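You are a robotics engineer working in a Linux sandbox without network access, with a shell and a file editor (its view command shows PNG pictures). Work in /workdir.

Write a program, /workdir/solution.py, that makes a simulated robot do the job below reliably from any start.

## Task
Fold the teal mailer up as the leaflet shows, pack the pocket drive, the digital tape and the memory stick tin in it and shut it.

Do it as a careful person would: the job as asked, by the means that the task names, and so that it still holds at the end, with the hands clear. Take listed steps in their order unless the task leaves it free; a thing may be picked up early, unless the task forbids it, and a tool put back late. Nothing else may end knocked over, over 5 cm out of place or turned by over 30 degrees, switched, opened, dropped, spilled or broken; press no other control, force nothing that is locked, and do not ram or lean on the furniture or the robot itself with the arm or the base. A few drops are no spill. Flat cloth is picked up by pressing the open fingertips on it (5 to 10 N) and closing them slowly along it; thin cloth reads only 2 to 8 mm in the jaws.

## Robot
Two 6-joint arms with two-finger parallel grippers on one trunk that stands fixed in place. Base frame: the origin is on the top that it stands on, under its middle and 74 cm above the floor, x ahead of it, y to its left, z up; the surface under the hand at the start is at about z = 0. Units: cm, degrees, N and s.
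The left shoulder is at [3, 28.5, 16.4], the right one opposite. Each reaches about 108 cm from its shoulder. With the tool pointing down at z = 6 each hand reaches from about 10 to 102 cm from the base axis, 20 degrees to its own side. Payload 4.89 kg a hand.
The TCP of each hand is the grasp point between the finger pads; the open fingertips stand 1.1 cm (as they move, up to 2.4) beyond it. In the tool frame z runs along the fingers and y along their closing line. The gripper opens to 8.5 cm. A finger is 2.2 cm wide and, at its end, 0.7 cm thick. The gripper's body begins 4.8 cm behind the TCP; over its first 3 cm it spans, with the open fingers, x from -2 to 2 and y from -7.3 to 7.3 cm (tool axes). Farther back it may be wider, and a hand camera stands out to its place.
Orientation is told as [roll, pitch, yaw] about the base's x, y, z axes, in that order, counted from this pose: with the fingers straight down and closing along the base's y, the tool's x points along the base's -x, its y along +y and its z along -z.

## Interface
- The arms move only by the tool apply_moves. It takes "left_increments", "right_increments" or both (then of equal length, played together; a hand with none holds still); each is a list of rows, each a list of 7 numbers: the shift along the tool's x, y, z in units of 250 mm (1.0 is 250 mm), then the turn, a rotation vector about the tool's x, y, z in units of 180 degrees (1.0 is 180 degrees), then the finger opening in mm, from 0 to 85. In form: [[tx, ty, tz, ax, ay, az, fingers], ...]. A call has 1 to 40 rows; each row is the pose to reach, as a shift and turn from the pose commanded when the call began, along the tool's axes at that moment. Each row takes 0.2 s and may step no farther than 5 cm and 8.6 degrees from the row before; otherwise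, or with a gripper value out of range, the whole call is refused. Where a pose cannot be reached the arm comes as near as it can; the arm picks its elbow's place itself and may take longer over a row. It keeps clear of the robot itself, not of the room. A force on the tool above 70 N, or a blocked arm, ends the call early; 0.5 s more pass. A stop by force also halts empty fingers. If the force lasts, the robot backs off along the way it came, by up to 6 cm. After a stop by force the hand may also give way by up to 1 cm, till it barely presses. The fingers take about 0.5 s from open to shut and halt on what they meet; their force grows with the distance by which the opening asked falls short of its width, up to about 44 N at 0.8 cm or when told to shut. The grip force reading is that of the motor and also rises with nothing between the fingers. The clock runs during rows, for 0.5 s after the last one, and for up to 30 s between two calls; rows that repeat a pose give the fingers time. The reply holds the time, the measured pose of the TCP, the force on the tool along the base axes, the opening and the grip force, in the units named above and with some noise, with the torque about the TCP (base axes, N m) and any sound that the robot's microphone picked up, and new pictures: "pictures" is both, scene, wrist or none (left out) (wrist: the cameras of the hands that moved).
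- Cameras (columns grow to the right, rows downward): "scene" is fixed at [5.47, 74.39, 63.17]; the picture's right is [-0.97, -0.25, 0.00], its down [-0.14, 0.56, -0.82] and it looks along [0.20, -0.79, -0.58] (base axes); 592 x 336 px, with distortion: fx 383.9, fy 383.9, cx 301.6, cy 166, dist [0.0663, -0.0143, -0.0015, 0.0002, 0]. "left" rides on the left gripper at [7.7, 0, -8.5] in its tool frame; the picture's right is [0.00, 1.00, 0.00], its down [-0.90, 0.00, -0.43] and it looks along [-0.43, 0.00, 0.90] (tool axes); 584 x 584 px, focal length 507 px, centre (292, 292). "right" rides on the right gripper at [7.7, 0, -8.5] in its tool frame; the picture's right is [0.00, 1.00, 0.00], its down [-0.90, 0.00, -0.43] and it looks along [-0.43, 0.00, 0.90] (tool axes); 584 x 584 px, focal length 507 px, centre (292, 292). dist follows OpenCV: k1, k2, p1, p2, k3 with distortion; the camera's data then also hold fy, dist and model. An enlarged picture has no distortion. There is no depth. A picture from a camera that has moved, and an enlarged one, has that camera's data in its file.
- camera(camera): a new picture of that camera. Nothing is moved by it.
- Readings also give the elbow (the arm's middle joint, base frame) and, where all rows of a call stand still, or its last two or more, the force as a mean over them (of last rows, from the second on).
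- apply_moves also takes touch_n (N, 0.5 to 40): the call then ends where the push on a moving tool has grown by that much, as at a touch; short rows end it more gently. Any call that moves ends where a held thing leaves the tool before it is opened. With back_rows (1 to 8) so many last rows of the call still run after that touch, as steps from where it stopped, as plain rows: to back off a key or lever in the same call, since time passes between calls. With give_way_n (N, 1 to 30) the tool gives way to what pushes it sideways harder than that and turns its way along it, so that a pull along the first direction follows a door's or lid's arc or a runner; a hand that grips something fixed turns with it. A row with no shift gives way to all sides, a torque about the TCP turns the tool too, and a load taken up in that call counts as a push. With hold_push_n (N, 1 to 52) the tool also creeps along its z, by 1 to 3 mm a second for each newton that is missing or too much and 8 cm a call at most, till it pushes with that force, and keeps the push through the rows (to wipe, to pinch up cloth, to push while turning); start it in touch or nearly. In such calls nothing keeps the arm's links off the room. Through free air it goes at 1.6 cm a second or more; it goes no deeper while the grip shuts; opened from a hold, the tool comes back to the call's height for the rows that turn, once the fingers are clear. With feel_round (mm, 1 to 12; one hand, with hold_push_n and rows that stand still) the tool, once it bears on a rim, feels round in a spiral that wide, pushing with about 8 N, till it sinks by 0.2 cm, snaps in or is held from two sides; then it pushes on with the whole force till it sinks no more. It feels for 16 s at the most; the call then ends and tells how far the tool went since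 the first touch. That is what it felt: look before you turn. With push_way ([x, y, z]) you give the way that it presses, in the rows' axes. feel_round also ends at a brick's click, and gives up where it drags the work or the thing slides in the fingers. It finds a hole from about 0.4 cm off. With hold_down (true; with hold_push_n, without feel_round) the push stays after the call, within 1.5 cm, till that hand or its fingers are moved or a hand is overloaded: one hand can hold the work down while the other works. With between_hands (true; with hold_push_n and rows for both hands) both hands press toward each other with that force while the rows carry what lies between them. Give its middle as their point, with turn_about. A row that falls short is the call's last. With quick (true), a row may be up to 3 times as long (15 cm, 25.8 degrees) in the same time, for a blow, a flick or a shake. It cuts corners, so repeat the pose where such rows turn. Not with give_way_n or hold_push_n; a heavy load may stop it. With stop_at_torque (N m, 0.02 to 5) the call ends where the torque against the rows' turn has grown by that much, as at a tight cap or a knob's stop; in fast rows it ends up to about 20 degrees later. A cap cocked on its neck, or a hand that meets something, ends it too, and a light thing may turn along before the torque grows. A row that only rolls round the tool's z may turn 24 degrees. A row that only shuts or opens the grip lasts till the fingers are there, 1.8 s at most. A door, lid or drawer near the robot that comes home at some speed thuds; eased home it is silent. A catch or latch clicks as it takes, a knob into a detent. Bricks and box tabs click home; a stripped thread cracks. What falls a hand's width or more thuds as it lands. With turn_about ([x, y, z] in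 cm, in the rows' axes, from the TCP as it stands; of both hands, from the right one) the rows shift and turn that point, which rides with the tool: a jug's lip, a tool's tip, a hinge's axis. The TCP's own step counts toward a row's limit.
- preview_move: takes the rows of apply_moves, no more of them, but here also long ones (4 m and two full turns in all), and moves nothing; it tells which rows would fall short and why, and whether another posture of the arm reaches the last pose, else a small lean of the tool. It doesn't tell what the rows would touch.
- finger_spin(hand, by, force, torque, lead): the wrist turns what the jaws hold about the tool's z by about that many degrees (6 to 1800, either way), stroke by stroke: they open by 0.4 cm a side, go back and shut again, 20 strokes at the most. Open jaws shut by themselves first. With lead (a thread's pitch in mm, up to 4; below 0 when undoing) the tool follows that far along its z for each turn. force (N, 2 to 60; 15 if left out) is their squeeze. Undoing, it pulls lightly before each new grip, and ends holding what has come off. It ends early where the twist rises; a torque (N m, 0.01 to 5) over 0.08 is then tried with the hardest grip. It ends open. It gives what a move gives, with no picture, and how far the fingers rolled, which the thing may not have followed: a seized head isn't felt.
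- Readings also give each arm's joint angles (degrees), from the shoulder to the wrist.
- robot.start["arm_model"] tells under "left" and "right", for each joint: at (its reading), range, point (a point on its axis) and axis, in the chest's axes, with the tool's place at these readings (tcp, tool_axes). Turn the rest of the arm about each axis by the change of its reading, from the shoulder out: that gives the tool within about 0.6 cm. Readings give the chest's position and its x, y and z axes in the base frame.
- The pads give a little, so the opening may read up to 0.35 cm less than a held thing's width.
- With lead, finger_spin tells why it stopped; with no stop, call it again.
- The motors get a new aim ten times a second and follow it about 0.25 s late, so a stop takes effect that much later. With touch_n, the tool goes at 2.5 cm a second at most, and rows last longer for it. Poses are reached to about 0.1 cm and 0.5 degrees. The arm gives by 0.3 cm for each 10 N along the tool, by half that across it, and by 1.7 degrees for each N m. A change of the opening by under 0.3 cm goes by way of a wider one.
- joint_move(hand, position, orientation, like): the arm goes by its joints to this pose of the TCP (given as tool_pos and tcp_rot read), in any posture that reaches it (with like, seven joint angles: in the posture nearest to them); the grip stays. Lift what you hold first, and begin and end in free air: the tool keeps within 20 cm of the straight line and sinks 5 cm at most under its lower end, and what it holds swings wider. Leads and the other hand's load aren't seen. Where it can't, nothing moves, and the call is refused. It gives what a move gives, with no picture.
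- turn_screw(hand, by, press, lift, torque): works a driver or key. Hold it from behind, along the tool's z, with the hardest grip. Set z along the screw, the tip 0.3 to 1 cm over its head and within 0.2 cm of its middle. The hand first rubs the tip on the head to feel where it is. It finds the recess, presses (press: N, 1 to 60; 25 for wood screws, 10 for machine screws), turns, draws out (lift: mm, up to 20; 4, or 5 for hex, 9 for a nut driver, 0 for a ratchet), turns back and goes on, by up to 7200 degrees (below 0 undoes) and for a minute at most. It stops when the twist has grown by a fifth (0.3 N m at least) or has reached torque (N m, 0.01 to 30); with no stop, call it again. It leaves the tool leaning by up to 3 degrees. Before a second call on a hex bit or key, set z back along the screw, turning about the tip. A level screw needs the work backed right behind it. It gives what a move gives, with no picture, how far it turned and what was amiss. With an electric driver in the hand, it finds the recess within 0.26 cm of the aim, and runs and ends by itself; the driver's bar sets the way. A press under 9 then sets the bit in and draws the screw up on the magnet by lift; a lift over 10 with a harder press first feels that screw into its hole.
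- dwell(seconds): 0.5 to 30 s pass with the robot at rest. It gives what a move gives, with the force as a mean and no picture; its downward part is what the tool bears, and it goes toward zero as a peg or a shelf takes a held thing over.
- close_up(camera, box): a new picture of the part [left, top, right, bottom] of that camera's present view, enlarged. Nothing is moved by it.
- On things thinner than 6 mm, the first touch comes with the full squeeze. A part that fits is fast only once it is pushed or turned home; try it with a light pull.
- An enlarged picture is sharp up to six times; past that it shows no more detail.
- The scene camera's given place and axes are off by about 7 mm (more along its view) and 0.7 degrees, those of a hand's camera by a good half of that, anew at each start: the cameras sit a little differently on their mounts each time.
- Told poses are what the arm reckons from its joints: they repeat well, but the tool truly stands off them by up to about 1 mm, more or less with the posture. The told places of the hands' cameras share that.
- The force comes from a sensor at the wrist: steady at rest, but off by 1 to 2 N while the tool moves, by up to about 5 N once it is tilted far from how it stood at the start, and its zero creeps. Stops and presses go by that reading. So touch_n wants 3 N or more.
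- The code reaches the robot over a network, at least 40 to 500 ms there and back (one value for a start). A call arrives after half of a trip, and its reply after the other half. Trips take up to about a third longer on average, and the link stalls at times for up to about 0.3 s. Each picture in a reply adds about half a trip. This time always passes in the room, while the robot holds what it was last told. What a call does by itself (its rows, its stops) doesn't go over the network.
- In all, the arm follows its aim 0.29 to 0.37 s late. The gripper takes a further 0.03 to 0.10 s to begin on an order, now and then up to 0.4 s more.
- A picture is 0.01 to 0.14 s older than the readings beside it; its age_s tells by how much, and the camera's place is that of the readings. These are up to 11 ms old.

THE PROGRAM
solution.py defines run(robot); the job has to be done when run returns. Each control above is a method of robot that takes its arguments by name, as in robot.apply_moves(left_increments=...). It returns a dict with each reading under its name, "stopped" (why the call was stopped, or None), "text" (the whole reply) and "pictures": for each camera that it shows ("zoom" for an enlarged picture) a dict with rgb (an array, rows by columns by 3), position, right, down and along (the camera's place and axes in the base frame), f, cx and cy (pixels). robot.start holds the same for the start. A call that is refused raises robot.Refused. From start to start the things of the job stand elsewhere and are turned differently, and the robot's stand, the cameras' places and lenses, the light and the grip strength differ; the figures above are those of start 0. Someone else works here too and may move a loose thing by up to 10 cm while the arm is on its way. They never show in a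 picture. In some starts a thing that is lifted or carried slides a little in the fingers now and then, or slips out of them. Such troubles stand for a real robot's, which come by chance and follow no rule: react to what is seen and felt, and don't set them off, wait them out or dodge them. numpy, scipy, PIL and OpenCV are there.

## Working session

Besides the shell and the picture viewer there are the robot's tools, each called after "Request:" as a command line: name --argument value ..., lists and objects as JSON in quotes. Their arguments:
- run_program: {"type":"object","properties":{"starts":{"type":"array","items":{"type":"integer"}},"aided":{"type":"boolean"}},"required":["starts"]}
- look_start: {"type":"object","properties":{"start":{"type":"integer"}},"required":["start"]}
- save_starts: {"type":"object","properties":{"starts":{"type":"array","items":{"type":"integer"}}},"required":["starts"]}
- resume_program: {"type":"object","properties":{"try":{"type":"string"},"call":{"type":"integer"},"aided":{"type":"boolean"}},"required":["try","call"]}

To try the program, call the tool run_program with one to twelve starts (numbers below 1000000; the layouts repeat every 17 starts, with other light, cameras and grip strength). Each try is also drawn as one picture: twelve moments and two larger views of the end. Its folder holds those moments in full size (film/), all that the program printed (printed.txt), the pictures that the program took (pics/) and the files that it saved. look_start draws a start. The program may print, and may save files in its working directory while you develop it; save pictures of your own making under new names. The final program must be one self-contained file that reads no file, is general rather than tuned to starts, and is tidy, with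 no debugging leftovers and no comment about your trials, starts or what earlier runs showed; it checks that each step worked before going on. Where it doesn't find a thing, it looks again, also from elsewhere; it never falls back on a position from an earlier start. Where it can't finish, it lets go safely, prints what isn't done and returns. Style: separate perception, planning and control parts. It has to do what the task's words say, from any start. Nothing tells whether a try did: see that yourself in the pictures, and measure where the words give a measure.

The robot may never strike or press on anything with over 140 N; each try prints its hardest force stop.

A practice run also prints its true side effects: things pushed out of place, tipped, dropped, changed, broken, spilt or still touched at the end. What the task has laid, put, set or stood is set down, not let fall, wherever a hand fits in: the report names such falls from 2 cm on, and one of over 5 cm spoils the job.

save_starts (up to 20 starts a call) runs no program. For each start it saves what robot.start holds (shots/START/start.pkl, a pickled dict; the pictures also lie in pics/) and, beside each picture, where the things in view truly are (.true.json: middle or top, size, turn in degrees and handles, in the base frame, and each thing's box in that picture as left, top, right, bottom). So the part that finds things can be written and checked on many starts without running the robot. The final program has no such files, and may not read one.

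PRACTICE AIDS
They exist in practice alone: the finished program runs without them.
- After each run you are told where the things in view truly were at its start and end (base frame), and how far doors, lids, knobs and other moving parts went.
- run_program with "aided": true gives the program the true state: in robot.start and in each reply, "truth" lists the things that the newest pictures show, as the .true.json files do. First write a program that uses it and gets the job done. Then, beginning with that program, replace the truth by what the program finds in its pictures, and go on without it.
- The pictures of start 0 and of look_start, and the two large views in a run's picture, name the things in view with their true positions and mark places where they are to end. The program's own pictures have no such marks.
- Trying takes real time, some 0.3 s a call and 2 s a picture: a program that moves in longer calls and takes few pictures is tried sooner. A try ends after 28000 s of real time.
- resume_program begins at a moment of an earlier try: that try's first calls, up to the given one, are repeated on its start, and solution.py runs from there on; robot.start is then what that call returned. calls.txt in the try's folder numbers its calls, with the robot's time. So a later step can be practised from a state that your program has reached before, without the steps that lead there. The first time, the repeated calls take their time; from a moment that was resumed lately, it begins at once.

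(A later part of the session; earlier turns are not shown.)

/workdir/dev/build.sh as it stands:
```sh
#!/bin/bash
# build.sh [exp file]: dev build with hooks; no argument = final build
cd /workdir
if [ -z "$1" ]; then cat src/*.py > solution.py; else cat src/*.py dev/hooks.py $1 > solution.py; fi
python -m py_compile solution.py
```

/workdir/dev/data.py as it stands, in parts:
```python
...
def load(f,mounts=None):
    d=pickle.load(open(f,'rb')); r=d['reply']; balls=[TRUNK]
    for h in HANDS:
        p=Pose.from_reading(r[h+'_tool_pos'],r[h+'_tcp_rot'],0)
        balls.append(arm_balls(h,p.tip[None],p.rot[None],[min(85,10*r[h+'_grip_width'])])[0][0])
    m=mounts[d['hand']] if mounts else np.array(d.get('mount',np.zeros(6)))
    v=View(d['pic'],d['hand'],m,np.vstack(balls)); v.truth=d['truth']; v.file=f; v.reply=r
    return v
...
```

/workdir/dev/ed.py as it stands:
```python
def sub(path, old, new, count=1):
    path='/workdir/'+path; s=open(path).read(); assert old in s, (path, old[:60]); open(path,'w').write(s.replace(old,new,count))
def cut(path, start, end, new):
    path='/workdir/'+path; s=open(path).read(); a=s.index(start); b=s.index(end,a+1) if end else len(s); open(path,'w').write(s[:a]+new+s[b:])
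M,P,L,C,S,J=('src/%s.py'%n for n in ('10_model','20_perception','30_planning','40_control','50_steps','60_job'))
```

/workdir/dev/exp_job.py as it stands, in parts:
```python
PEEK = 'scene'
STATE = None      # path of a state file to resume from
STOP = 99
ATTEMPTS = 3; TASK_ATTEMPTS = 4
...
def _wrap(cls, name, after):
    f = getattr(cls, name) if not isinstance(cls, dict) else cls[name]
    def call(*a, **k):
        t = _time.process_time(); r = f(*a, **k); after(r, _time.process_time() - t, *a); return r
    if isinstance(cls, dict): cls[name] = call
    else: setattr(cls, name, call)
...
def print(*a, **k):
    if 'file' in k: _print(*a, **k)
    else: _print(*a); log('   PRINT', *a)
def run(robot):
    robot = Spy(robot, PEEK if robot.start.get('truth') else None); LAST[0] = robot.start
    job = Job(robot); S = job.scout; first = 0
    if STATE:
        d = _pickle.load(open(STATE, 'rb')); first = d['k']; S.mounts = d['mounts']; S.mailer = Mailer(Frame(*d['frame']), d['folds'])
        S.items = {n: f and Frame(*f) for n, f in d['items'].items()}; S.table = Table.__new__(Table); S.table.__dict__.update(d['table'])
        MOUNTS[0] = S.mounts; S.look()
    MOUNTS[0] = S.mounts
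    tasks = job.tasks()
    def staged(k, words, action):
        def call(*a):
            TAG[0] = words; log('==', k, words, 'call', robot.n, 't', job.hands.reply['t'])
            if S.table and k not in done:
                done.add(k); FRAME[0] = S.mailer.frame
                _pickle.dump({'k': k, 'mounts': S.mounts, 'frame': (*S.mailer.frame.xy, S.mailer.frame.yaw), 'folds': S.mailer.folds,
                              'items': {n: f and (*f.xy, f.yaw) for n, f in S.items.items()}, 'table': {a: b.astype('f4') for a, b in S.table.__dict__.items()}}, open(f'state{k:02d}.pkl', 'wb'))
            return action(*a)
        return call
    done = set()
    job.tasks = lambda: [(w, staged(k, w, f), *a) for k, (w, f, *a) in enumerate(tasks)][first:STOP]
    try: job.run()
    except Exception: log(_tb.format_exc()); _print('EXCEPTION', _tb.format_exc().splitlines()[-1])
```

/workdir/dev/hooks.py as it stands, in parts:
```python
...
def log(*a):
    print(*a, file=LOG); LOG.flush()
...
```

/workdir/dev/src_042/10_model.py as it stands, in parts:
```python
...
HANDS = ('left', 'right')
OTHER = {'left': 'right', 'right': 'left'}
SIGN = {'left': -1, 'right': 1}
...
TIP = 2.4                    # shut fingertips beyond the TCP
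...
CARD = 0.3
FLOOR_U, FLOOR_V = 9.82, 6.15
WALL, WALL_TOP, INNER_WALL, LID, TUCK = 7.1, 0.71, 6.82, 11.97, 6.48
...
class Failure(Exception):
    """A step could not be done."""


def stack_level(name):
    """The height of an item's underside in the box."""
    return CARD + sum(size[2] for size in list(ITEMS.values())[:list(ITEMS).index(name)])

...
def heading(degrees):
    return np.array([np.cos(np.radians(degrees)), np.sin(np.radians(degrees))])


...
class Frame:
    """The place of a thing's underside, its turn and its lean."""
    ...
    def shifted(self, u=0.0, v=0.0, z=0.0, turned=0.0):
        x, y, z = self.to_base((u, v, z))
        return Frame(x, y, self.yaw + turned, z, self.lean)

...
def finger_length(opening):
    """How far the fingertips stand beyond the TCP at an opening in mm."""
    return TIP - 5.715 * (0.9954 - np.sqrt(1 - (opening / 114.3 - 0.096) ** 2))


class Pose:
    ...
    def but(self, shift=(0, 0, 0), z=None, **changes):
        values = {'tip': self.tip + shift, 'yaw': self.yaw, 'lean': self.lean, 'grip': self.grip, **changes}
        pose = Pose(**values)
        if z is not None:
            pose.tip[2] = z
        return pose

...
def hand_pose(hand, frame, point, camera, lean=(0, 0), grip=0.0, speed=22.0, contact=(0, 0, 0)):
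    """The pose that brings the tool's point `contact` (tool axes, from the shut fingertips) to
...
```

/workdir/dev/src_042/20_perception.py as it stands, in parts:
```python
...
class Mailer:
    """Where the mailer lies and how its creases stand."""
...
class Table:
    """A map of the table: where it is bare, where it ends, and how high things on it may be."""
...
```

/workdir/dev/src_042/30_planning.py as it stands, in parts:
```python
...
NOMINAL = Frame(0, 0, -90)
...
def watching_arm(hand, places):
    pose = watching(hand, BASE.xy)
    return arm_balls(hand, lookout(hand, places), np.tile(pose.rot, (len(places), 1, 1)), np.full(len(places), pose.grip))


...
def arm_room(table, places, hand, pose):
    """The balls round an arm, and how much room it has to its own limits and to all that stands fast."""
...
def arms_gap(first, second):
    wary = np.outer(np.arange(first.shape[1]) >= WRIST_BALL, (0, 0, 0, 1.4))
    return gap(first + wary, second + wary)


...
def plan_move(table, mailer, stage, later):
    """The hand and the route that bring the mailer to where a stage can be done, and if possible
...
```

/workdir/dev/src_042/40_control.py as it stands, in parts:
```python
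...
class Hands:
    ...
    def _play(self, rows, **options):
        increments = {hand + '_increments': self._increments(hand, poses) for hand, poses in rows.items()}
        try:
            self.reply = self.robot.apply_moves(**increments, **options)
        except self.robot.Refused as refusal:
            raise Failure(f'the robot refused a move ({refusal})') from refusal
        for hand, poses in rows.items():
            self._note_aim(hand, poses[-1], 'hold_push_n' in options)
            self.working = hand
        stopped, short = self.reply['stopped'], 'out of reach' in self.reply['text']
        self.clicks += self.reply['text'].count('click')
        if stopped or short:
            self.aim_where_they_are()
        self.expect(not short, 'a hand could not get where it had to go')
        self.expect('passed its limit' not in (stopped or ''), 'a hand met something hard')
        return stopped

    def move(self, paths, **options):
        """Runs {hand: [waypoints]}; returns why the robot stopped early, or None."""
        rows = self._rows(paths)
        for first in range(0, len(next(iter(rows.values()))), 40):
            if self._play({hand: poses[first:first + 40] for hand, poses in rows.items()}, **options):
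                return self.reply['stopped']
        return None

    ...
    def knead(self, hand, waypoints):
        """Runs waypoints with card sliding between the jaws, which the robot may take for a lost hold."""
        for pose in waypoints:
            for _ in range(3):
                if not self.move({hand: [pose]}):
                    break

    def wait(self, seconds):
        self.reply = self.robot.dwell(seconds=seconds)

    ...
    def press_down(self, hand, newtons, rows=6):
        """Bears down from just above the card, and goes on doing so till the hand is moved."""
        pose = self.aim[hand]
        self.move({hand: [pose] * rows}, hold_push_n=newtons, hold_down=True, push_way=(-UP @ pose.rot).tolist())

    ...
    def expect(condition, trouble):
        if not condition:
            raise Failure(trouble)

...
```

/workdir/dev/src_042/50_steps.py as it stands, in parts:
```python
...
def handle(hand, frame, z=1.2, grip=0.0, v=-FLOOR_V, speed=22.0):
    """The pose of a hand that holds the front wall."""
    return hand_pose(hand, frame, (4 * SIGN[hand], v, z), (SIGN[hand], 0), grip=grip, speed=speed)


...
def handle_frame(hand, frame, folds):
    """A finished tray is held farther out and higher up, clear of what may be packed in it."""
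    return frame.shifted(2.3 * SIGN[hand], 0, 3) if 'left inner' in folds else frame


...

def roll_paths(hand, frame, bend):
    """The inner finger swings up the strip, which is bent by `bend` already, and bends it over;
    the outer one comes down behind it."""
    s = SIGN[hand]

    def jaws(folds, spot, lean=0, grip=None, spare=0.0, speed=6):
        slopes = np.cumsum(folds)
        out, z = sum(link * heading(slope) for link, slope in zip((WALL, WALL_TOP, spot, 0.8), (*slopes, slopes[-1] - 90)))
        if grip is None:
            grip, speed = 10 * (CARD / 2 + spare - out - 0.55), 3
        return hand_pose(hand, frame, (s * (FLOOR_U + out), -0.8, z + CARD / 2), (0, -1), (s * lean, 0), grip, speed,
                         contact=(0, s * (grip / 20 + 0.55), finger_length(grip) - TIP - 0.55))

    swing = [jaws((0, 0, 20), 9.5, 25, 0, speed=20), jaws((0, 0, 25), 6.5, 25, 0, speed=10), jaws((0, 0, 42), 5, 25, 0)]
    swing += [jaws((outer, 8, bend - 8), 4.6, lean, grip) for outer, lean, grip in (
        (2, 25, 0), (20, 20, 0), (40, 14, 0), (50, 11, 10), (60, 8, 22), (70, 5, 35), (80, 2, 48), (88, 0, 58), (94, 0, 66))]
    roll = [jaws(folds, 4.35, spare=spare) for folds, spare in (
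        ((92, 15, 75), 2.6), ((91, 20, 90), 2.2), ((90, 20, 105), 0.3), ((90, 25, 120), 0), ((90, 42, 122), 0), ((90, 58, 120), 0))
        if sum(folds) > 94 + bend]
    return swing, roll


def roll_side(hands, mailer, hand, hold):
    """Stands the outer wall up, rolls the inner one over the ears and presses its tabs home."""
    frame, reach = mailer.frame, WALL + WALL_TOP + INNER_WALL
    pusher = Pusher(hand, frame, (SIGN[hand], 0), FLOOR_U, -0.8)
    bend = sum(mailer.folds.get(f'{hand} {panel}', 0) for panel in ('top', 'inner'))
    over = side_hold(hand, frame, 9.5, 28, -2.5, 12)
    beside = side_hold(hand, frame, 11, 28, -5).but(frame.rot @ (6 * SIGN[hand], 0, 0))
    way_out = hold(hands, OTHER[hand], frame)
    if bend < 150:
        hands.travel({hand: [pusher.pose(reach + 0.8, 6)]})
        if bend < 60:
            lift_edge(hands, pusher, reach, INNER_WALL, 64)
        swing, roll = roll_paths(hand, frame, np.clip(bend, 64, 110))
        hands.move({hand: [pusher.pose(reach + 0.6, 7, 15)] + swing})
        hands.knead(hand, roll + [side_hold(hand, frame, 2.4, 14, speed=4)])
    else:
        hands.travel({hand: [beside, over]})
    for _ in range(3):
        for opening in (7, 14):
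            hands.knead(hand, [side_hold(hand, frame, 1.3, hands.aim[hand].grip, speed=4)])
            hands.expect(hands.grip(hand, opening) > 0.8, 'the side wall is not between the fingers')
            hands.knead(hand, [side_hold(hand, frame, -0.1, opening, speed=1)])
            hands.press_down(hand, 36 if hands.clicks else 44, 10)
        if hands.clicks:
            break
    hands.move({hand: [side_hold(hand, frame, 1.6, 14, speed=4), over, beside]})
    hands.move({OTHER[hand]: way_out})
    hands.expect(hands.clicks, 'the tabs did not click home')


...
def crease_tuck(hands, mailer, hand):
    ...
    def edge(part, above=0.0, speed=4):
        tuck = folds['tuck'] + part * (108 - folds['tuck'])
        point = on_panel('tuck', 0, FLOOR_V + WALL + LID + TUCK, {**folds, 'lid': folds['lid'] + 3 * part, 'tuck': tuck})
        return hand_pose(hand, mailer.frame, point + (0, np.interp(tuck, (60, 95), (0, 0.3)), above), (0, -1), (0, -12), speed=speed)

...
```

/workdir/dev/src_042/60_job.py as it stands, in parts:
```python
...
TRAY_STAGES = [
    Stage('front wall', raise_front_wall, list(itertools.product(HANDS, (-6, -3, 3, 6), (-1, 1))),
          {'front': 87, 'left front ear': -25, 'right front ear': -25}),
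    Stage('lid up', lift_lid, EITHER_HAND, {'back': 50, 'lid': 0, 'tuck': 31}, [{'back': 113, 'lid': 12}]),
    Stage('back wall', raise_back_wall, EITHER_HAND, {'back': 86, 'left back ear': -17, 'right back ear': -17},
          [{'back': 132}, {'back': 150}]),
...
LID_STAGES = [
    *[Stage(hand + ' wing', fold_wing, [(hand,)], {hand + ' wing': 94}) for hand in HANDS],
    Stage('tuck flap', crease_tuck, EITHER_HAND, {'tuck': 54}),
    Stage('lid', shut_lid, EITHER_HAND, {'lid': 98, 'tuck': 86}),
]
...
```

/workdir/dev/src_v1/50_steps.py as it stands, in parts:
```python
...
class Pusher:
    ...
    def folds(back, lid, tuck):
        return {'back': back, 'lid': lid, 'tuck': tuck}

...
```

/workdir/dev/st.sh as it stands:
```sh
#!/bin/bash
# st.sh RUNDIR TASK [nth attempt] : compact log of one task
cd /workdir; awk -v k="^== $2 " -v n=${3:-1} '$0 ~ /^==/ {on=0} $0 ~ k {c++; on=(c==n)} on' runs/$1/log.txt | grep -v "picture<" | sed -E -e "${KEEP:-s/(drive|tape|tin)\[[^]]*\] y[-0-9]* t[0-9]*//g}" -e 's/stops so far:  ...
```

```bash
cd /workdir && cat src/30_planning.py
```

```text
# ======================================================================================
# Planning
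# ======================================================================================

LEAST_ROOM, ENOUGH_ROOM, AMPLE_ROOM = -0.3, 0.3, 2.0
NOMINAL = Frame(0, 0, -90)


class Rehearsal:
    """Stands in for the hands, and only notes the poses that a step takes them through."""

    def __init__(self, step, folds, variant):
        self.aim, self.moments, self.clicks = {}, [], 1
        step(self, Mailer(NOMINAL, folds), *variant)

    def move(self, paths, **_):
        marks = lambda pose: np.array([pose.tip, pose.tip + pose.rot @ (8, 0, -HAND_LENGTH)])
        for hand, path in paths.items():
            for pose in path:
                self.aim[hand], other = pose, self.aim.get(OTHER[hand])
                if not any(h == hand and o is other and np.abs(marks(p) - marks(pose)).max() < 1.2 for h, p, o in self.moments):
                    self.moments.append((hand, pose, other))

    def knead(self, hand, waypoints):
        self.move({hand: waypoints})

    def at(self, hand):
        return self.aim[hand]

    def ignore(self, *_):
        return 1

    travel = move
    confirm = expect = feel = force = grip = loaded = press_down = wait = width = ignore


def carried(points, places):
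    """Points given about the nominal frame, for the mailer at each of the places (x, y, yaw)."""
    turned = np.exp(1j * np.radians(places[:, 2:] - NOMINAL.yaw)) * (points[:, 0] + 1j * points[:, 1])
    return np.stack(np.broadcast_arrays(turned.real + places[:, :1], turned.imag + places[:, 1:2], points[:, 2]), -1)


def gap(first, second):
    """The least distance between two sets of balls, for each row of sets."""
    a, b = first[..., :3], second[..., :3]
    squares = np.sum(a * a, -1)[..., None] + np.sum(b * b, -1)[..., None, :] - 2 * a @ np.swapaxes(b, -1, -2)
    return (np.sqrt(np.abs(squares)) - first[..., 3:] - second[..., None, :, 3]).min((-1, -2), initial=99)


def as_balls(points):
    return np.concatenate([points, np.zeros(points.shape[:-1] + (1,))], -1)


def card_points(folds):
    return Mailer(NOMINAL, folds).place(RIM_PANEL, RIM_POINT)


def thinned(points):
    """The outermost point in each cube of 4 cm."""
    points = points[np.argsort(-np.linalg.norm(points[:, :2], axis=1))]
    return points[np.unique(np.floor(points / 4), axis=0, return_index=True)[1]]


def carried_arm(hand, pose, places):
    rots = Rotation.from_rotvec(np.radians(places[:, 2:] - NOMINAL.yaw) * UP).as_matrix() @ pose.rot
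    return arm_balls(hand, carried(pose.tip[None], places)[:, 0], rots, np.full(len(places), pose.grip))


def watching_arm(hand, places):
    pose = watching(hand, BASE.xy)
    return arm_balls(hand, lookout(hand, places), np.tile(pose.rot, (len(places), 1, 1)), np.full(len(places), pose.grip))


def wrist_room(places, hand, pose):
    """How far the wrist is from being too near to its shoulder, or too far from it."""
    wrist = carried(pose.tip[None] - HAND_LENGTH * pose.rot[:, 2], places)[:, 0] - SHOULDER[hand]
    reach = np.linalg.norm(wrist, axis=1)
    return np.min([reach - 28.5, 80 - reach, np.linalg.norm(wrist[:, :2], axis=1) - 19,
                   (175 - np.abs(wrap(pose.yaw + places[:, 2] - NOMINAL.yaw - MIDDLE_YAW[hand]))) / 4], 0)


def arm_room(table, places, hand, pose):
    """The balls round an arm, and how much room it has to its own limits and to all that stands fast."""
    balls, swing, roll = carried_arm(hand, pose, places)
    yaw = wrap(pose.yaw + places[:, 2] - NOMINAL.yaw, MIDDLE_YAW[hand])
    lower = balls[:, :WRIST_BALL + 2]
    away = np.hypot(np.maximum(table.read(table.room_below, lower), 0), np.maximum(lower[..., 2:3] - table.LEVELS[1:], 0))
    rooms = [wrist_room(places, hand, pose), (168 - np.abs(wrap(roll, swing - yaw))) / 4, gap(lower, ARM_FEET),
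             gap(balls, POST), (away - lower[..., 3:]).min((1, 2))]
    if pose.tip[2] < 0.7:
        rooms.append(table.read(table.support, balls[:, 0]) - 2)
    return balls, np.min(rooms, 0)


def arms_gap(first, second):
    wary = np.outer(np.arange(first.shape[1]) >= WRIST_BALL, (0, 0, 0, 1.4))
    return gap(first + wary, second + wary)


def hand_room(table, places, hand, pose, other=None, card=np.zeros((0, 3))):
    """How much room an arm has, also to the standing card and to the other arm."""
    balls, room = arm_room(table, places, hand, pose)
    other_arm = carried_arm(OTHER[hand], other, places) if other else watching_arm(OTHER[hand], places)
    return np.min([room, gap(balls[:, WRIST_BALL + 1:], as_balls(carried(card, places))),
                   arms_gap(balls, other_arm[0]) + (1 if other else 0)], 0)


def card_room(table, places, shapes):
    """How much room the card has while it goes through these sets of folds. What stays flat
    slides under the post's foot, and what stays low passes under the shoulders."""
    points = np.array([card_points(folds) for folds in shapes])
    rooms = [table.read(table.support, places) - 9,
             gap(as_balls(carried(thinned(points[points[..., 2] > 8]), places)), np.vstack([POST, SHOULDER_SWEEPS]))]
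    for room, height in ((table.flat_room, -1), (table.low_room, 0.5)):
        footprint = points[:, points[..., 2].max(0) > height].reshape(-1, 3) * (1, 1, 0)
        rooms.append(table.read(room, carried(thinned(footprint), places)).min(1, initial=99))
    return np.min(rooms, 0)


def carry_ends(places, hand, item):
    """The place of an item once it is lifted, and where it comes beside the mailer."""
    beside = carried(NOMINAL.to_base([(SIGN[hand] * ENTRY_U, ENTRY_V, 0)]), places)[:, 0, :2]
    first, last = (wrap(yaw, MIDDLE_YAW[hand] - 90) for yaw in (item.yaw, places[:, 2]))
    return np.array([[*item.shifted(v=-LIFT_SLANT).xy, first]]), np.c_[beside, last]


def carry_room(table, places, folds, part, hand, name, item):
    """The room of an arm at that part of its way from an item to the mailer."""
    start, beside = carry_ends(places, hand, item)
    pose = item_hold(hand, NOMINAL, name, CARRY_HEIGHT)
    stops = start + part * (beside - start)
    balls, room = arm_room(table, stops, hand, pose)
    card = card_points(folds)
    tall = as_balls(carried(thinned(card[card[:, 2] > 9]), places))
    rooms = [room, arms_gap(balls, watching_arm(OTHER[hand], places)[0]), gap(balls, tall) - 1,
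             gap(as_balls(carried(CARRY_HEIGHT * UP[None], stops)), tall) - 7]
    if part == 0:
        pose, lying = item_hold(hand, NOMINAL, name, 1), np.array([[*item.xy, item.yaw]])
        rooms += [wrist_room(lying, hand, pose) + 3.3,
                  gap(carried_arm(hand, pose, lying)[0], as_balls(carried(thinned(card), places))) - 1]
    return np.min(np.broadcast_arrays(*rooms), 0)


def step_room(table, places, stage, variant, shapes):
    """The least room that the card and the arms have through a whole step, for each place."""
    card, moments = card_points(shapes[0]), Rehearsal(stage.step, shapes[0], variant).moments
    card = thinned(card[card[:, 2] > 18])
    tests = [lambda some, moment=moment: wrist_room(some, *moment[:2]) for moment in moments]
    tests.append(lambda some: card_room(table, some, shapes))
    if stage.step is stack_item and variant[-1]:
        tests += [lambda some, part=part: carry_room(table, some, shapes[0], part, *variant) for part in np.linspace(0, 1, 9)]
    tests += [lambda some, moment=moment: hand_room(table, some, *moment, card)
              for first in range(7) for moment in moments[::-1][first::7]]
    room = np.full(len(places), 99.0)
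    for test in tests:
        alive = np.flatnonzero(room > LEAST_ROOM)
        if len(alive):
            room[alive] = np.minimum(room[alive], test(places[alive]))
    return room


def stage_rooms(table, places, stage, before):
    """The room for each variant of a stage (rows) at each place (columns)."""
    shapes = [before] + [{**before, **stage.folds, **folds} for folds in ({}, *stage.on_the_way)]
    return np.array([step_room(table, places, stage, variant, shapes) for variant in stage.variants])


def room_in_place(table, mailer, stage):
    return stage_rooms(table, np.array([[*mailer.frame.xy, mailer.frame.yaw]]), stage, mailer.folds)[:, 0]


def next_stop(frame, route, stride=5.0):
    """The farthest place along the route that the card can be taken to in one stroke."""
    marks = np.array([(8, 16, 0), (-8, 16, 0), (0, -3, 0)])
    ways = np.array([np.linalg.norm(place.to_base(marks) - frame.to_base(marks), axis=1).max() for place in route])
    number = np.flatnonzero(ways <= ways.min() + stride)[-1]
    part, place = stride / max(ways[number], stride), route[number]
    return Frame(*(frame.xy + part * (place.xy - frame.xy)), frame.yaw + part * wrap(place.yaw - frame.yaw))


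class Roadmap:
    """The cheapest ways to slide the mailer from where it is to each place of a grid."""
    STRIDE = np.array([1.5, 1.5, 6.0])
    TICKS = (np.arange(10, 52, 1.5), np.arange(-27, 28, 1.5), np.arange(0, 360, 6.0))
    PLACES = np.stack(np.meshgrid(*TICKS, indexing='ij'), -1).reshape(-1, 3)

    def __init__(self, frame, tolls):
        self.start = np.array([*frame.xy, frame.yaw])
        numbers = np.arange(len(self.PLACES)).reshape([len(ticks) for ticks in self.TICKS])
        steps = [step for step in itertools.product((-1, 0, 1), repeat=3) if step > (0, 0, 0)]
        tails = np.tile(numbers[1:-1, 1:-1].ravel(), len(steps))
        heads = np.concatenate([np.roll(numbers, step, (0, 1, 2))[1:-1, 1:-1].ravel() for step in steps])
        lengths = np.repeat(np.linalg.norm(np.array(steps) * (1.5, 1.5, 2), axis=1), len(tails) // len(steps))
        graph = sparse.csr_matrix((lengths * (tolls[tails] + tolls[heads]) / 2, (tails, heads)), shape=(numbers.size,) * 2)
        origin = np.argmin(np.abs(wrap(self.PLACES - self.start) / self.STRIDE).sum(1))
        self.costs, self.parents = csgraph.dijkstra(graph, False, origin, return_predecessors=True)

    def route(self, goal):
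        numbers = [goal]
        while self.parents[numbers[0]] >= 0:
            numbers.insert(0, self.parents[numbers[0]])
        places = np.vstack([self.start, self.PLACES[numbers]])
        places[:, 2] = np.degrees(np.unwrap(np.radians(places[:, 2])))
        return [Frame(*place) for place in (*ndimage.gaussian_filter1d(places, 1.0, axis=0, mode='nearest'), places[-1])]


def plan_move(table, mailer, stage, later):
    """The hand and the route that bring the mailer to where a stage can be done, and if possible
    the later ones too. The hand is None while there is no wall to hold."""
    folds, places = mailer.folds, Roadmap.PLACES
    sliding = card_room(table, places, [folds])
    goals = np.flatnonzero(sliding > 0)
    rooms = stage_rooms(table, places[goals], stage, folds)
    roomy = rooms.max(0) > ENOUGH_ROOM
    if not roomy.any():
        raise Failure('there is no room on the table for it')
    goals, rooms = goals[roomy], rooms[:, roomy]
    penalties = 15 * np.maximum(AMPLE_ROOM - rooms.max(0), 0) ** 2 + 0.25 * np.abs(wrap(places[goals, 2] - NOMINAL.yaw))
    hands = HANDS if folds.get('front', 0) > 60 else [None]
    lasting, reached = np.arange(len(goals)), {**folds, **stage.folds}
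    for following in later if hands[0] else ():
        lasting = lasting[stage_rooms(table, places[goals[lasting]], following, reached).max(0) > 0.8]
        penalties[lasting] -= 40
        reached.update(following.folds)
    options, passable = [], sliding > -3
    for hand in hands:
        tolls = np.where(passable, 1 + 3 * np.maximum(AMPLE_ROOM - sliding, 0) ** 2, 1e4)
        if hand:
            pose = handle(hand, handle_frame(hand, NOMINAL, folds))
            tolls[passable] += 30 * np.maximum(1 - hand_room(table, places[passable], hand, pose), 0) ** 2
        roadmap = Roadmap(mailer.frame, tolls)
        totals = roadmap.costs[goals] + penalties
        best = np.argmin(totals)
        options.append((totals[best], hand, roadmap.route(goals[best])))
    return min(options, key=lambda option: option[0])[1:]


def lies_in_box(frame, item):
    return np.all(np.abs(frame.from_base(item.origin)[:2]) < (FLOOR_U - 2, FLOOR_V - 2))


def needs_reseating(frame, item, name):
    """Whether an item in the box lies in the way of the tuck, and the fingers can get round it."""
    length, width, _ = ITEMS[name]
    corners = frame.from_base(item.to_base([(u, v, 0) for u, v in rectangle(-width / 2, width / 2, -length / 2, length / 2)]))
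    return corners[:, 1].min() < 2.5 * CARD - FLOOR_V and np.abs(corners[:, 0]).max() < 5


def carry_route(frame, item, hand):
    """An item's frames and heights, from just above where it lies to over the box."""
    lying = Frame(*item.xy, item.yaw)
    if lies_in_box(frame, item):
        return [(lying, item.z + 2.3), (lying, CARRY_HEIGHT), (frame, CARRY_HEIGHT)]
    start, beside = carry_ends(np.array([[*frame.xy, frame.yaw]]), hand, item)
    count = int(np.abs((beside - start) / (3, 3, 7.5)).max()) + 2
    places = [Frame(*place) for place in np.linspace(start[0], beside[0], count)] + [frame]
    return [(lying.shifted(v=-1.8), item.z + 2.3)] + [(place, CARRY_HEIGHT) for place in places]
```

```bash
cd /workdir && W=190 dev/st.sh 042_start51 2 | head -40; echo; W=190 dev/st.sh 042_start57 13 | head -24
```

```text
== 2 fold the lid up call 29 t 70.4
 PLAN lid up right (20.5 10.5 -108) 2.7s
30 travel R(4.0 -6.7 9.04) g4.61 f(-1 1 -1) | 
32 take_handle R(4.0 -6.6 4.64) g4.61 f(0 1 0) right hand out of reach, approached as far as the arm can: row 3 (row 3: the arm would meet the other arm; sho | 
 PRINT Trying to fold the lid up: a hand could not get where it had to go.
33 knead R(4.0 -6.6 4.64) g2.80 f(0 1 0) | 
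34 knead R(4.0 -6.6 5.97) g6.00 f(-1 1 -1) | 
35 knead R(4.0 -6.6 5.96) g6.00 f(-1 0 -1) | 
36 knead R(4.0 -6.6 10.69) g6.00 f(0 1 -1) | 
37 knead R(6.6 -9.2 11.57) g6.00 f(0 1 -1) right hand out of reach, approached as far as the arm can: row 1 (row 1: the arm would meet the other arm; sho | 
38 travel L(1.9 -18.2 41.96) g8.51 R(-11.2 19.8 41.85) g8.51 f(0 0 -1) | 
 LOOK (22.0 10.3 161) err (-0.08 -0.05) -0.3 ag 1.00 F=91 lfe=-26 rfe=-25 0.2s

== 13 fold the tuck flap call 279 t 692.9
 ROOM ['left'] 2.0
280 travel R(9.4 -4.9 9.52) g2.79 f(0 1 0) | 
282 hold_side R(9.5 -3.4 4.06) g0.95 f(0 1 0) | M[34.2, 7.8] y-84 L=-1 
283 travel L(0.2 4.3 25.60) f(0 -1 0) | 
284 crease_tuck L(0.1 -0.1 17.30) f(-1 -1 1) | T=30
285 crease_tuck L(0.1 2.0 28.11) f(-1 -1 0) | 
286 crease_tuck R(15.5 -6.0 10.54) g2.79 f(0 0 1) | rt=85
287 travel L(-19.8 2.0 42.00) g8.53 f(0 -1 0) R(20.1 -2.3 42.00) g8.53 f(0 1 0) | 
 LOOK (34.1 7.8 -84) err (0.04 -0.13) -0.0 ag 0.99 F=90 lfe=86 rfe=85 B=88 L=0 T=29 lbe=85 rbe=85 ro=89 rt=90 ri=90 lo=90 lt=91 li=90 lw=90 rw=92 0.6s
 PRINT Trying to fold the tuck flap: the crease "tuck" stands at 29 degrees.
290 travel L(-19.8 2.0 41.99) g8.53 f(0 -1 0) R(19.9 -2.2 41.97) g8.53 f(-1 1 0) | 
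 LOOK (34.1 7.8 -84) err (-0.01 -0.13) -0.0 ag 0.99 F=90 lfe=87 rfe=85 B=89 L=0 T=29 lbe=86 rbe=85 ro=89 rt=90 ri=90 lo=90 lt=90 li=90 lw=90 rw=92 0.5s
```

```bash
cd /workdir && cat dev/st.sh; W=190 dev/st.sh 042_start51 2 2 | head -14; echo; W=190 dev/st.sh 042_start57 13 2 | head -12; W=190 dev/st.sh 042_start57 12 | tail -3; grep -h "^32 \|^37 " runs/042_start51/log.txt | cut -c1-300; cat dev/plan_test.py
```

```text
#!/bin/bash
# st.sh RUNDIR TASK [nth attempt] : compact log of one task
cd /workdir; awk -v k="^== $2 " -v n=${3:-1} '$0 ~ /^==/ {on=0} $0 ~ k {c++; on=(c==n)} on' runs/$1/log.txt | grep -v "picture<" | sed -E -e "${KEEP:-s/(drive|tape|tin)\[[^]]*\] y[-0-9]* t[0-9]*//g}" -e 's/stops so far: [0-9]*, the hardest at [0-9]* N//; s/stopped in row ([0-9]*) \([a-z]* hand\): the (.{12})[^|]*/STOP\1 \2 /; s/<[a-z_]* [0-9.]*//; s/ g0.00//g; s/ f\(0 0 0\)//; s/  */ /g; s/, 0.2\]/]/; s/ t0//g' | cut -c1-${W:-150}
== 2 fold the lid up call 40 t 93.3
 PLAN lid up right (20.5 10.5 -108) 2.2s
41 travel R(3.9 -6.8 8.95) g4.61 | 
43 take_handle R(3.8 -6.2 1.18) g0.29 f(0 1 0) | 
44 slide_by_handle R(3.9 -6.2 1.18) g0.29 f(1 0 -1) | M[20.5, 10.4] y-108
45 slide_by_handle R(4.0 -6.2 11.04) g3.01 f(1 0 0) | 
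46 travel L(-18.4 -0.2 42.05) g8.51 f(-1 0 0) R(19.6 12.2 41.99) g8.51 f(0 0 -1) | 
 LOOK (20.4 10.4 -108) err (-0.02 -0.07) -0.1 ag 0.96 F=91 lfe=-26 rfe=-26 0.3s
 ROOM ['left'] 1.2
49 travel L(-4.1 -7.0 9.03) g4.61 | 
51 take_handle L(-4.0 -6.2 1.19) g0.29 f(0 -1 0) | M[20.3, 10.5] y-108
53 lift_lid L(-4.1 -6.1 1.18) g0.29 f(0 -2 4) | M[20.2, 10.5] y-108
54 travel lf(-1 -2 7) R(-2.4 33.9 6.01) f(2 0 -1) | M[20.3, 10.5] y-108
55 lift_edge lf(-1 -2 6) R(-2.4 33.9 0.30) f(1 0 0) | 

== 13 fold the tuck flap call 292 t 720.7
 ROOM ['left'] 2.0
293 travel R(9.6 -4.8 9.52) g2.86 f(0 1 1) | 
295 hold_side R(9.4 -3.2 4.04) g0.95 f(0 0 1) | M[34.2, 7.6] y-84 ri=96 
296 travel L(-0.3 3.7 25.33) f(-1 -1 1) | 
297 crease_tuck L(-0.2 0.0 17.18) f(0 -2 3) | M[34.2, 7.7] y-84 T=111
298 crease_tuck L(-0.2 1.6 27.69) f(-1 -1 0) | T=56
299 crease_tuck R(15.5 -5.8 10.57) g2.79 f(0 1 0) | 
300 travel L(-20.0 2.0 42.02) g8.53 f(0 -1 0) R(19.8 -2.2 42.08) g8.53 f(0 1 1) | 
 LOOK (34.1 7.6 -84) err (0.09 -0.11) -0.2 ag 1.00 F=90 lfe=87 rfe=86 B=88 L=0 T=55 lbe=85 rbe=85 ro=89 rt=90 ri=90 lo=90 lt=90 li=90 lw=90 rw=100 0.9s
276 fold_wing L(-15.6 -5.8 10.49) g2.79 f(1 -1 0) | M[34.2, 7.6] y-84
277 travel L(-19.8 1.8 41.99) g8.53 f(0 -1 0) R(19.9 -2.2 41.99) g8.53 f(0 1 0) | 
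 LOOK (34.1 7.6 -84) err (-0.06 -0.11) -0.1 ag 0.97 F=90 lfe=87 rfe=85 B=89 L=-0 T=23 lbe=86 rbe=85 ro=89 rt=90 ri=90 lo=90 lt=91 li=90 lw=90 rw=91 0.4s
32 take_handle<slide_by_handle 80.9 R(4.0 -6.6 4.64) g4.61 f(0 1 0) right hand out of reach, approached as far as the arm can: row 3 (row 3: the arm would meet the other arm; sho | 
37 knead<withdraw 88.0 R(6.6 -9.2 11.57) g6.00 f(0 1 -1) right hand out of reach, approached as far as the arm can: row 1 (row 1: the arm would meet the other arm; sho | 
import sys; sys.path.insert(0,'dev')
from data import *
import os
def table_of(d):
    vs,mounts=survey_views(d); m,xy,yaw=pickle.load(open(d+'/cal.pkl','rb'))
    for h in HANDS: mounts[h][:]=m[h]
    M=Mailer(Frame(*xy,yaw),{}); its=[Frame(*vs[-1].truth[n]['centre'][:2],vs[-1].truth[n]['yaw']+90) for n in ITEMS]
    return Table(vs,M,its),M,its
def stage(tb,M,st,later):
    route=None; t=time.time(); after={**M.folds,**st.folds}
    try:
        hand,route=(None,None) if room_in_place(tb,M,st).max()>ENOUGH_ROOM else plan_move(tb,M,st,later)
        F=route[-1] if route else M.frame; var=st.variants[room_in_place(tb,M.moved(F),st).argmax()]
        r=room_in_place(tb,M.moved(F),st).max()
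        txt=f"{[v for v in var if isinstance(v,(str,int))]} room {r:.1f}"
        if route:
            P=np.array([[*f.xy,f.yaw] for f in route]); txt+=f" by {hand} to {F.xy} {wrap(F.yaw):.0f} card {card_room(tb,P,[M.folds]).min():.1f}"+(f" hand {hand_room(tb,P,hand,handle(hand,NOMINAL)).min():.1f}" if hand else '')
    except Failure as e: txt=str(e); F=M.frame
    if route or os.environ.get('V'): print('  ',st.name,txt,f'{time.time()-t:.0f}s')
    return Mailer(F,after)
if __name__=='__main__':
  for d in [d for d in SURVEYS if not sys.argv[1:] or d.split('start')[-1] in sys.argv[1:]]:
    tb,M,its=table_of(d); print(d[-11:],M.frame.xy,round(M.frame.yaw)); ALL=TRAY_STAGES+LID_STAGES
    for k,st in enumerate(ALL):
        if st is LID_STAGES[0]:
            ps=[packing(n,it) for n,it in zip(ITEMS,its)]; os.environ['V']='1'
            for j,p in enumerate(ps): M=stage(tb,M,p,ps[j+1:]+LID_STAGES)
            os.environ['V']=''
        M=stage(tb,M,st,ALL[k+1:])
```

```bash
cd /workdir && cat > /tmp/t.py <<'E'
import sys; sys.path.insert(0,'dev')
from data import *
for run in ('042_start51','041_start34'):
    d=pickle.load(open(f'runs/{run}/state02.pkl','rb')); tb=Table.__new__(Table); tb.__dict__.update(d['table']); M=Mailer(Frame(*d['frame']),d['folds'])
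    hand,route=plan_move(tb,M,TRAY_STAGES[1],TRAY_STAGES[2:]+LID_STAGES)
    P=np.array([[*f.xy,f.yaw] for f in route]); print(hand,P[::3].round(0).tolist())
    for h in HANDS:
        b,r=arm_room(tb,P,h,handle(h,NOMINAL)); print(h,'own',r[::2].round(1),'\n  gap',arms_gap(b,watching_arm(OTHER[h],P)[0])[::2].round(1))
        w=watching_arm(OTHER[h],P)[0][0]; D=np.linalg.norm(b[0][:,None,:3]-w[None,:,:3],axis=2)-b[0][:,None,3]-w[None,:,3]; i,j=np.unravel_index(D.argmin(),D.shape); print('  ',i,j,b[0][i].round(1),w[j].round(1),D.min())
E
python /tmp/t.py
```

```text
right [[22.0, 10.0, 161.0], [22.0, 9.0, 168.0], [22.0, 9.0, 186.0], [21.0, 10.0, 204.0], [21.0, 12.0, 222.0], [20.0, 12.0, 240.0], [20.0, 10.0, 252.0]]
left own [-0.5  0.5  3.   5.9  4.4  2.1  0.6 -0.1  0.3  1.4] 
  gap [24.4 24.  24.5 25.2 25.8 26.9 27.8 28.  27.2 26. ]
   13 0 [27.8 14.8 27.8  4.5] [ 30.6 -12.   44.3   1.3] 25.820196832786007
right own [12.9 12.6 11.7  8.9  6.4  4.5  2.9  1.5  0.7  0.9] 
  gap [-0.1  0.5  1.6  3.5  3.8  2.7  2.8  4.   6.3  7.6]
   9 26 [12.6 20.  13.6  2.6] [ 5.6 27.  16.4  6.5] 1.2522213940505402
right [[22.0, 10.0, 161.0], [22.0, 9.0, 168.0], [22.0, 9.0, 186.0], [21.0, 10.0, 204.0], [21.0, 12.0, 222.0], [20.0, 12.0, 240.0], [20.0, 10.0, 252.0]]
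left own [-0.6  0.5  3.   5.9  4.4  2.1  0.6 -0.1  0.3  1.4] 
  gap [24.5 24.  24.5 25.2 25.8 26.9 27.8 28.  27.2 26. ]
   13 0 [27.8 14.9 27.8  4.5] [ 30.6 -12.   44.3   1.3] 25.861053752866045
right own [12.6 12.6 11.7  8.9  6.4  4.5  2.9  1.5  0.7  0.9] 
  gap [-0.2  0.5  1.6  3.5  3.8  2.7  2.8  4.   6.3  7.6]
   9 26 [12.6 20.  13.6  2.6] [ 5.6 27.  16.4  6.5] 1.237785099549047
```

```bash
cd /workdir && cat > /tmp/e.py <<'E'
import sys; sys.path.insert(0,'dev')
from ed import *
sub(S,'''    return frame.shifted(2.3 * SIGN[hand], 0, 3) if 'left inner' in folds else frame
''','''    return frame.shifted(2.3 * SIGN[hand], 0, 3) if 'left inner' in folds else frame.shifted(-2 * SIGN[hand])
''')
sub(S,"point + (0, np.interp(tuck, (60, 95), (0, 0.3)), above)","point + (0, 0.35, above)")
sub('dev/plan_test.py',"handle(hand,NOMINAL)","handle(hand,handle_frame(hand,NOMINAL,M.folds))")
sub(M,'''    """A step could not be done."""
''','''    """A step could not be done."""


class Jolt(Failure):
    """The hand that holds the card down felt a blow through it."""
''')
sub(C,'''        self.expect('passed its limit' not in (stopped or ''), 'a hand met something hard')
        return stopped
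''','''        if 'passed its limit' in (stopped or ''):
            struck = any(f'({hand} hand)' in self.reply['text'] for hand in rows)
            raise Failure('a hand met something hard') if struck else Jolt('the card jolted the holding hand')
        return stopped
''')
cut(C,'    def knead(','    def wait(','''    def knead(self, hand, waypoints):
        """Runs waypoints with card sliding and snapping between the jaws, which may halt the robot for a moment."""
        push = self.reply.get(OTHER[hand] + '_still pressing with')
        for pose in waypoints:
            for _ in range(3):
                try:
                    if not self.move({hand: [pose]}):
                        break
                except Jolt:
                    self.expect(push, 'the card jammed')
                    self.press_down(OTHER[hand], push)
                    push = None

''')
cut(S,'def roll_paths(','def roll_side(','''def roll_paths(hand, frame, raised, bend):
    """The inner finger swings up the strip, which is bent by `bend` already, and bends it over; the
    outer one comes down behind it. If its outer wall is half `raised`, the outer finger stands that up."""
    s = SIGN[hand]

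    def jaws(folds, spot, lean=0, grip=None, spare=0.0, speed=6):
        slopes = np.cumsum(folds)
        out, z = sum(link * heading(slope) for link, slope in zip((WALL, WALL_TOP, spot, 0.8), (*slopes, slopes[-1] - 90)))
        if grip is None:
            grip, speed = 10 * (CARD / 2 + spare - out - 0.55), 3
        return hand_pose(hand, frame, (s * (FLOOR_U + out), -0.8, z + CARD / 2), (0, -1), (s * lean, 0), grip, speed,
                         contact=(0, s * (grip / 20 + 0.55), finger_length(grip) - TIP - 0.55))

    if raised:
        bend = 100
        swing = [jaws((90, 15, 75), 4.35, 30, 80).but(frame.rot @ (s * out, 0, z), speed=8) for out, z in ((15, 0), (3, 0))]
        swing.append(jaws((90, 15, 75), 4.35, 30, 52, speed=3))
    else:
        swing = [jaws((0, 0, 20), 9.5, 25, 0, speed=20), jaws((0, 0, 25), 6.5, 25, 0, speed=10), jaws((0, 0, 42), 5, 25, 0)]
        swing += [jaws((outer, 8, bend - 8), 4.6, lean, grip) for outer, lean, grip in (
            (2, 25, 0), (20, 20, 0), (40, 14, 0), (50, 11, 10), (60, 8, 22), (70, 5, 35), (80, 2, 48), (88, 0, 58), (94, 0, 66))]
    roll = [jaws(folds, 4.35, spare=spare) for folds, spare in (
        ((92, 15, 75), 2.6), ((91, 20, 90), 2.2), ((90, 20, 105), 0.3), ((90, 25, 120), 0), ((90, 42, 122), 0), ((90, 58, 120), 0))
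        if sum(folds) > 102 + bend]
    return swing, roll


''')
sub(S,"roll_paths(hand, frame, np.clip(bend, 64, 110))","roll_paths(hand, frame, raised, np.clip(bend, 64, 100))")
sub(S,"        if bend < 60:\n","        if bend < 60 and not raised:\n")
sub(S,'''    bend = sum(mailer.folds.get(f'{hand} {panel}', 0) for panel in ('top', 'inner'))
''','''    outer, top, inner = (mailer.folds.get(f'{hand} {panel}', 0) for panel in ('outer', 'top', 'inner'))
    raised, bend = outer > 25, top + inner
''')
E
python /tmp/e.py && sed -e "s#^STATE = None#STATE = '/workdir/runs/042_start61/state06.pkl'#; s/^STOP = 99/STOP = 7/" dev/exp_job.py > dev/exp_tmp.py && sed -i "s/        MOUNTS\[0\] = S.mounts; S.look()/        MOUNTS[0] = S.mounts; S.mailer = S.mailer.moved(true_frame()) if 'teal mailer' in TRUTH else S.mailer; S.expected = EXPECT and (TRAY_STAGES + [None] * 3 + LID_STAGES)[first - 1].folds or {}; S.look()/" dev/exp_job.py dev/exp_tmp.py && sed -i '3a EXPECT = False' dev/exp_job.py && sed -i '3a EXPECT = True' dev/exp_tmp.py && cat >> dev/exp_tmp.py <<'E'
_wrap(Hands, 'press_down', lambda r, t, h, *a: log('   KEYS', {k: v for k, v in h.reply.items() if 'press' in k}))
E
dev/build.sh dev/exp_tmp.py
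```

```text
(no output)
```

Request:
resume_program --try "042_start61" --call 181 --aided true

```text
start 61: the program ran to its end; ended at 505 s after 29 calls; force stops 1, the hardest at 70 N; side effects: none; picture: runs/044_start61/film.png
truly, at the start (base frame, cm): teal mailer middle [19.5, -13.2, 0.2], turned -55.0 degrees; teal mailer inside top [19.8, -13.0, 0.3], turned -55.0 degrees; digital tape middle [17.4, 25.7, 1.3], turned -91.0 degrees; memory stick tin middle [25.8, 25.6, 1.4], turned -91.0 degrees; leaflet middle [61.1, -14.6, 13.3], turned -93.0 degrees; teal mailer tuck flap middle [42.7, 3.2, 0.2], turned to -0.0 degrees (shut 90.0, open 0.0); orange t-shirt middle [48.0, 38.9, 4.0], its own corners (two of the hem, then the upper outer ends) [[47.6, 30.8, 0.7], [45.7, 38.4, 0.6], [57.8, 40.5, 0.6], [40.7, 32.8, 0.8]], the middle of its top edge [53.3, 48.1, 0.7], 17% lying open; teal mailer right lid wing middle [41.8, -11.4, 0.2], turned to 0.0 degrees (shut 90.0, open 0.0); shirt basket middle [49.0, 38.0, 3.0], turned -90.0 degrees; teal mailer lid middle [35.2, -2.1, 0.2], turned to -0.0 degrees (shut 90.0, open 0.0); teal mailer right back ear middle [34.4, -17.7, 0.2], turned to 0.0 degrees (shut 90.0, open 0.0); teal mailer back wall middle [27.5, -7.6, 0.2], turned to -0.0 degrees (shut 90.0, open 0.0); teal mailer left lid wing middle [28.7, 7.2, 0.2], turned to 0.0 degrees (shut 90.0, open 0.0); teal mailer right outer wall middle [27.2, -24.2, 0.2], turned to 0.0 degrees (shut 90.0, open 0.0); teal mailer right wall top middle [29.5, -27.3, 0.2], turned to 0.0 degrees (shut 90.0, open 0.0); teal mailer left back ear middle [20.3, 2.3, 0.2], turned to 0.0 degrees (shut 90.0, open 0.0)
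truly, at the end (base frame, cm): teal mailer middle [36.9, -11.0, 0.2], turned -91.0 degrees; pocket drive middle [8.8, 25.8, 1.3], turned -91.0 degrees; teal mailer inside top [37.3, -11.0, 0.3], turned -91.0 degrees; digital tape middle [17.4, 25.7, 1.3], turned -91.0 degrees; memory stick tin middle [25.8, 25.6, 1.4], turned -91.0 degrees; teal mailer tuck flap middle [43.8, -11.1, 22.1], turned to 26.1 degrees (shut 90.0, open 0.0); teal mailer right lid wing middle [44.1, -22.5, 13.2], turned to 0.9 degrees (shut 90.0, open 0.0); teal mailer left lid wing middle [44.5, 0.2, 13.2], turned to 0.4 degrees (shut 90.0, open 0.0); teal mailer lid middle [44.3, -11.1, 13.2], turned to -0.2 degrees (shut 90.0, open 0.0); teal mailer right wall top middle [36.7, -20.5, 7.3], turned to 88.0 degrees (shut 90.0, open 0.0); teal mailer right outer wall middle [36.7, -20.9, 3.7], turned to 89.6 degrees (shut 90.0, open 0.0); teal mailer right inner wall middle [36.7, -20.1, 3.8], turned to 91.4 degrees (shut 90.0, open 0.0); teal mailer right back ear middle [40.4, -20.6, 3.8], turned to 89.5 degrees (shut 90.0, open 0.0); teal mailer right front ear middle [33.2, -20.4, 3.7], turned to 89.5 degrees (shut 90.0, open 0.0); teal mailer left back ear middle [40.8, -1.2, 3.8], turned to 82.4 degrees (shut 90.0, open 0.0); teal mailer left front ear middle [33.5, -1.6, 3.7], turned to 93.0 degrees (shut 90.0, open 0.0)
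truly, parts that move: teal mailer tuck flap turns from 90 (shut) to 0 (open) degrees: -0 at the start, -0 to 26.1 on the way, 26.1 at the end; teal mailer right lid wing turns from 90 (shut) to 0 (open) degrees: 0 at the start, 0 to 1 on the way, 0.9 at the end; teal mailer lid turns from 90 (shut) to 0 (open) degrees: -0 at the start, -0.3 to -0 on the way, -0.2 at the end; teal mailer right back ear turns from 90 (shut) to 0 (open) degrees: 0 at the start, 0 to 90.3 on the way, 89.5 at the end; teal mailer back wall turns from 90 (shut) to 0 (open) degrees: -0 at the start, -0 to 84.4 on the way, 84.4 at the end; teal mailer left lid wing turns from 90 (shut) to 0 (open) degrees: 0 at the start, 0 to 0.4 on the way, 0.4 at the end; teal mailer right outer wall turns from 90 (shut) to 0 (open) degrees: 0 at the start, 0 to 90.4 on the way, 89.6 at the end; teal mailer right wall top turns from 90 (shut) to 0 (open) degrees: 0 at the start, 0 to 88.8 on the way, 88 at the end
The mailer is packed and shut.
```

```bash
cd /workdir && W=190 dev/st.sh 044_start61 6; W=190 KEEP='s/x/x/' dev/st.sh 042_start73 10 | head -30
```

```text
== 6 fold the right side wall call 3 t 453.9
 ROOM ['right'] 3.4
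4 travel L(-6.2 -0.8 9.07) f(0 1 0) | F=89 B=83
6 press_on L(-6.2 -0.7 0.64) f(0 1 0) | 
7 press_down L(-6.2 -0.8 0.23) f(-6 -5 31) | 
 KEYS {'left_still pressing with': 30}
9 travel lf(-6 -5 31) R(26.5 -0.8 6.08) f(0 0 1) | 
10 roll_side lf(-5 -4 30) R(7.7 -0.7 6.34) g5.28 f(2 0 0) | rfe=89 rbe=89 ro=87
11 knead lf(-5 -4 30) R(8.3 -0.7 5.37) g4.20 f(2 0 2) | rt=27 ri=99
12 knead lf(-5 -4 30) R(8.6 -0.7 4.23) g3.00 f(1 -1 3) | ro=89 rt=31 ri=116
13 knead lf(-5 -4 30) R(9.0 -0.7 3.42) g2.04 f(-2 0 0) STOP2 held thing l | rt=37 ri=126
14 knead lf(-5 -4 30) R(9.0 -0.7 3.31) g2.04 f(-1 1 2) | ro=90
15 knead lf(-5 -4 30) R(9.4 -0.7 2.98) g1.16 f(-2 1 5) | rt=53 ri=123
16 knead lf(-5 -3 30) R(9.5 0.0 2.40) g1.44 f(-4 -2 2) | 
17 knead lf(-4 -3 30) R(9.5 0.0 1.43) g1.44 f(-3 0 3) | 
18 grip lf(-5 -3 30) R(9.5 0.1 1.35) g0.92 f(0 0 4) | rt=58
19 knead lf(-4 -3 30) R(9.5 0.1 1.00) g0.92 f(3 -5 32) | rt=61 ri=119
20 press_down lf(-4 -3 29) R(9.6 0.1 0.75) g0.92 f(3 -8 45) heard: click, click | rt=82 ri=98
 KEYS {'left_still pressing with': 30, 'right_still pressing with': 44}
21 knead lf(-2 -4 30) R(9.5 0.1 0.87) g0.96 f(-1 6 -1) | M[36.8, -11.0] y-91
22 grip lf(-1 -4 30) R(9.5 0.1 0.83) g1.44 f(1 -1 2) | 
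23 knead lf(-1 -4 29) R(9.4 0.1 0.73) g1.44 f(0 -10 16) | M[36.9, -11.0] y-91
24 press_down lf(0 -4 29) R(9.4 0.1 0.63) g1.44 f(3 -9 35) | rt=89 ri=92
 KEYS {'left_still pressing with': 30, 'right_still pressing with': 36}
25 roll_side lf(-1 -3 29) R(15.7 -4.8 10.84) g2.84 f(0 0 2) | 
26 roll_side L(-15.4 -2.5 8.82) f(1 1 -1) | 
27 travel L(-23.0 -0.2 42.03) g8.48 f(1 1 -1) R(17.0 0.5 42.05) g8.52 f(1 0 0) | 
 LOOK (36.9 -11.0 -91) err (0.04 -0.00) 0.1 ag 0.97 F=89 lfe=84 rfe=85 B=85 L=-0 T=26 lbe=83 rbe=84 ro=89 rt=91 ri=90 0.4s
 PRINT The mailer is packed and shut.
== 10 pack the memory stick tin call 245 t 579.3
 ROOM ['left', 'memory stick tin'] 6.0
246 travel L(-33.6 -7.7 13.27) g5.88 f(0 0 1) | 
247 hover_over L(-38.6 -7.4 6.76) g5.88 f(1 0 0) | 
 ITEM memory stick tin (25.2 28.6 0.4) 2 t1 err (0.08 0.05) 0.3s
249 grip_item L(-38.9 -7.4 3.72) g5.88 | tin[18.2, 29.4, 1.4] y-87
250 feel L(-38.8 -7.4 1.33) g5.88 | 
251 feel L(-38.8 -7.4 0.61) g5.92 f(1 0 1) STOP9 force on the | tin[18.2, 29.4, 1.3] y-87
252 grip_item L(-38.8 -7.4 1.00) f(0 0 -1) | tin[18.3, 29.4, 1.3] y-87
 PRINT Trying to pack the memory stick tin: it is not between the fingers.
253 knead L(-38.8 -7.4 1.00) f(0 -1 -1) | 
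254 knead L(-38.9 -7.4 5.98) | 
255 knead L(-38.9 -7.4 5.98) f(0 -1 0) | 
256 knead L(-38.8 -7.4 10.70) f(1 -1 0) | 
257 knead L(-41.9 -10.4 11.73) | 
258 travel L(-21.2 1.3 41.91) g8.53 R(18.6 -1.4 41.98) g8.48 f(0 0 -1) | 
 LOOK (35.3 -9.5 -86) err (0.08 -0.07) -0.3 ag 0.96 F=89 lfe=86 rfe=86 B=85 L=0 T=24 lbe=83 rbe=85 ro=89 rt=90 ri=90 lo=90 lt=90 li=90 0.4s
```

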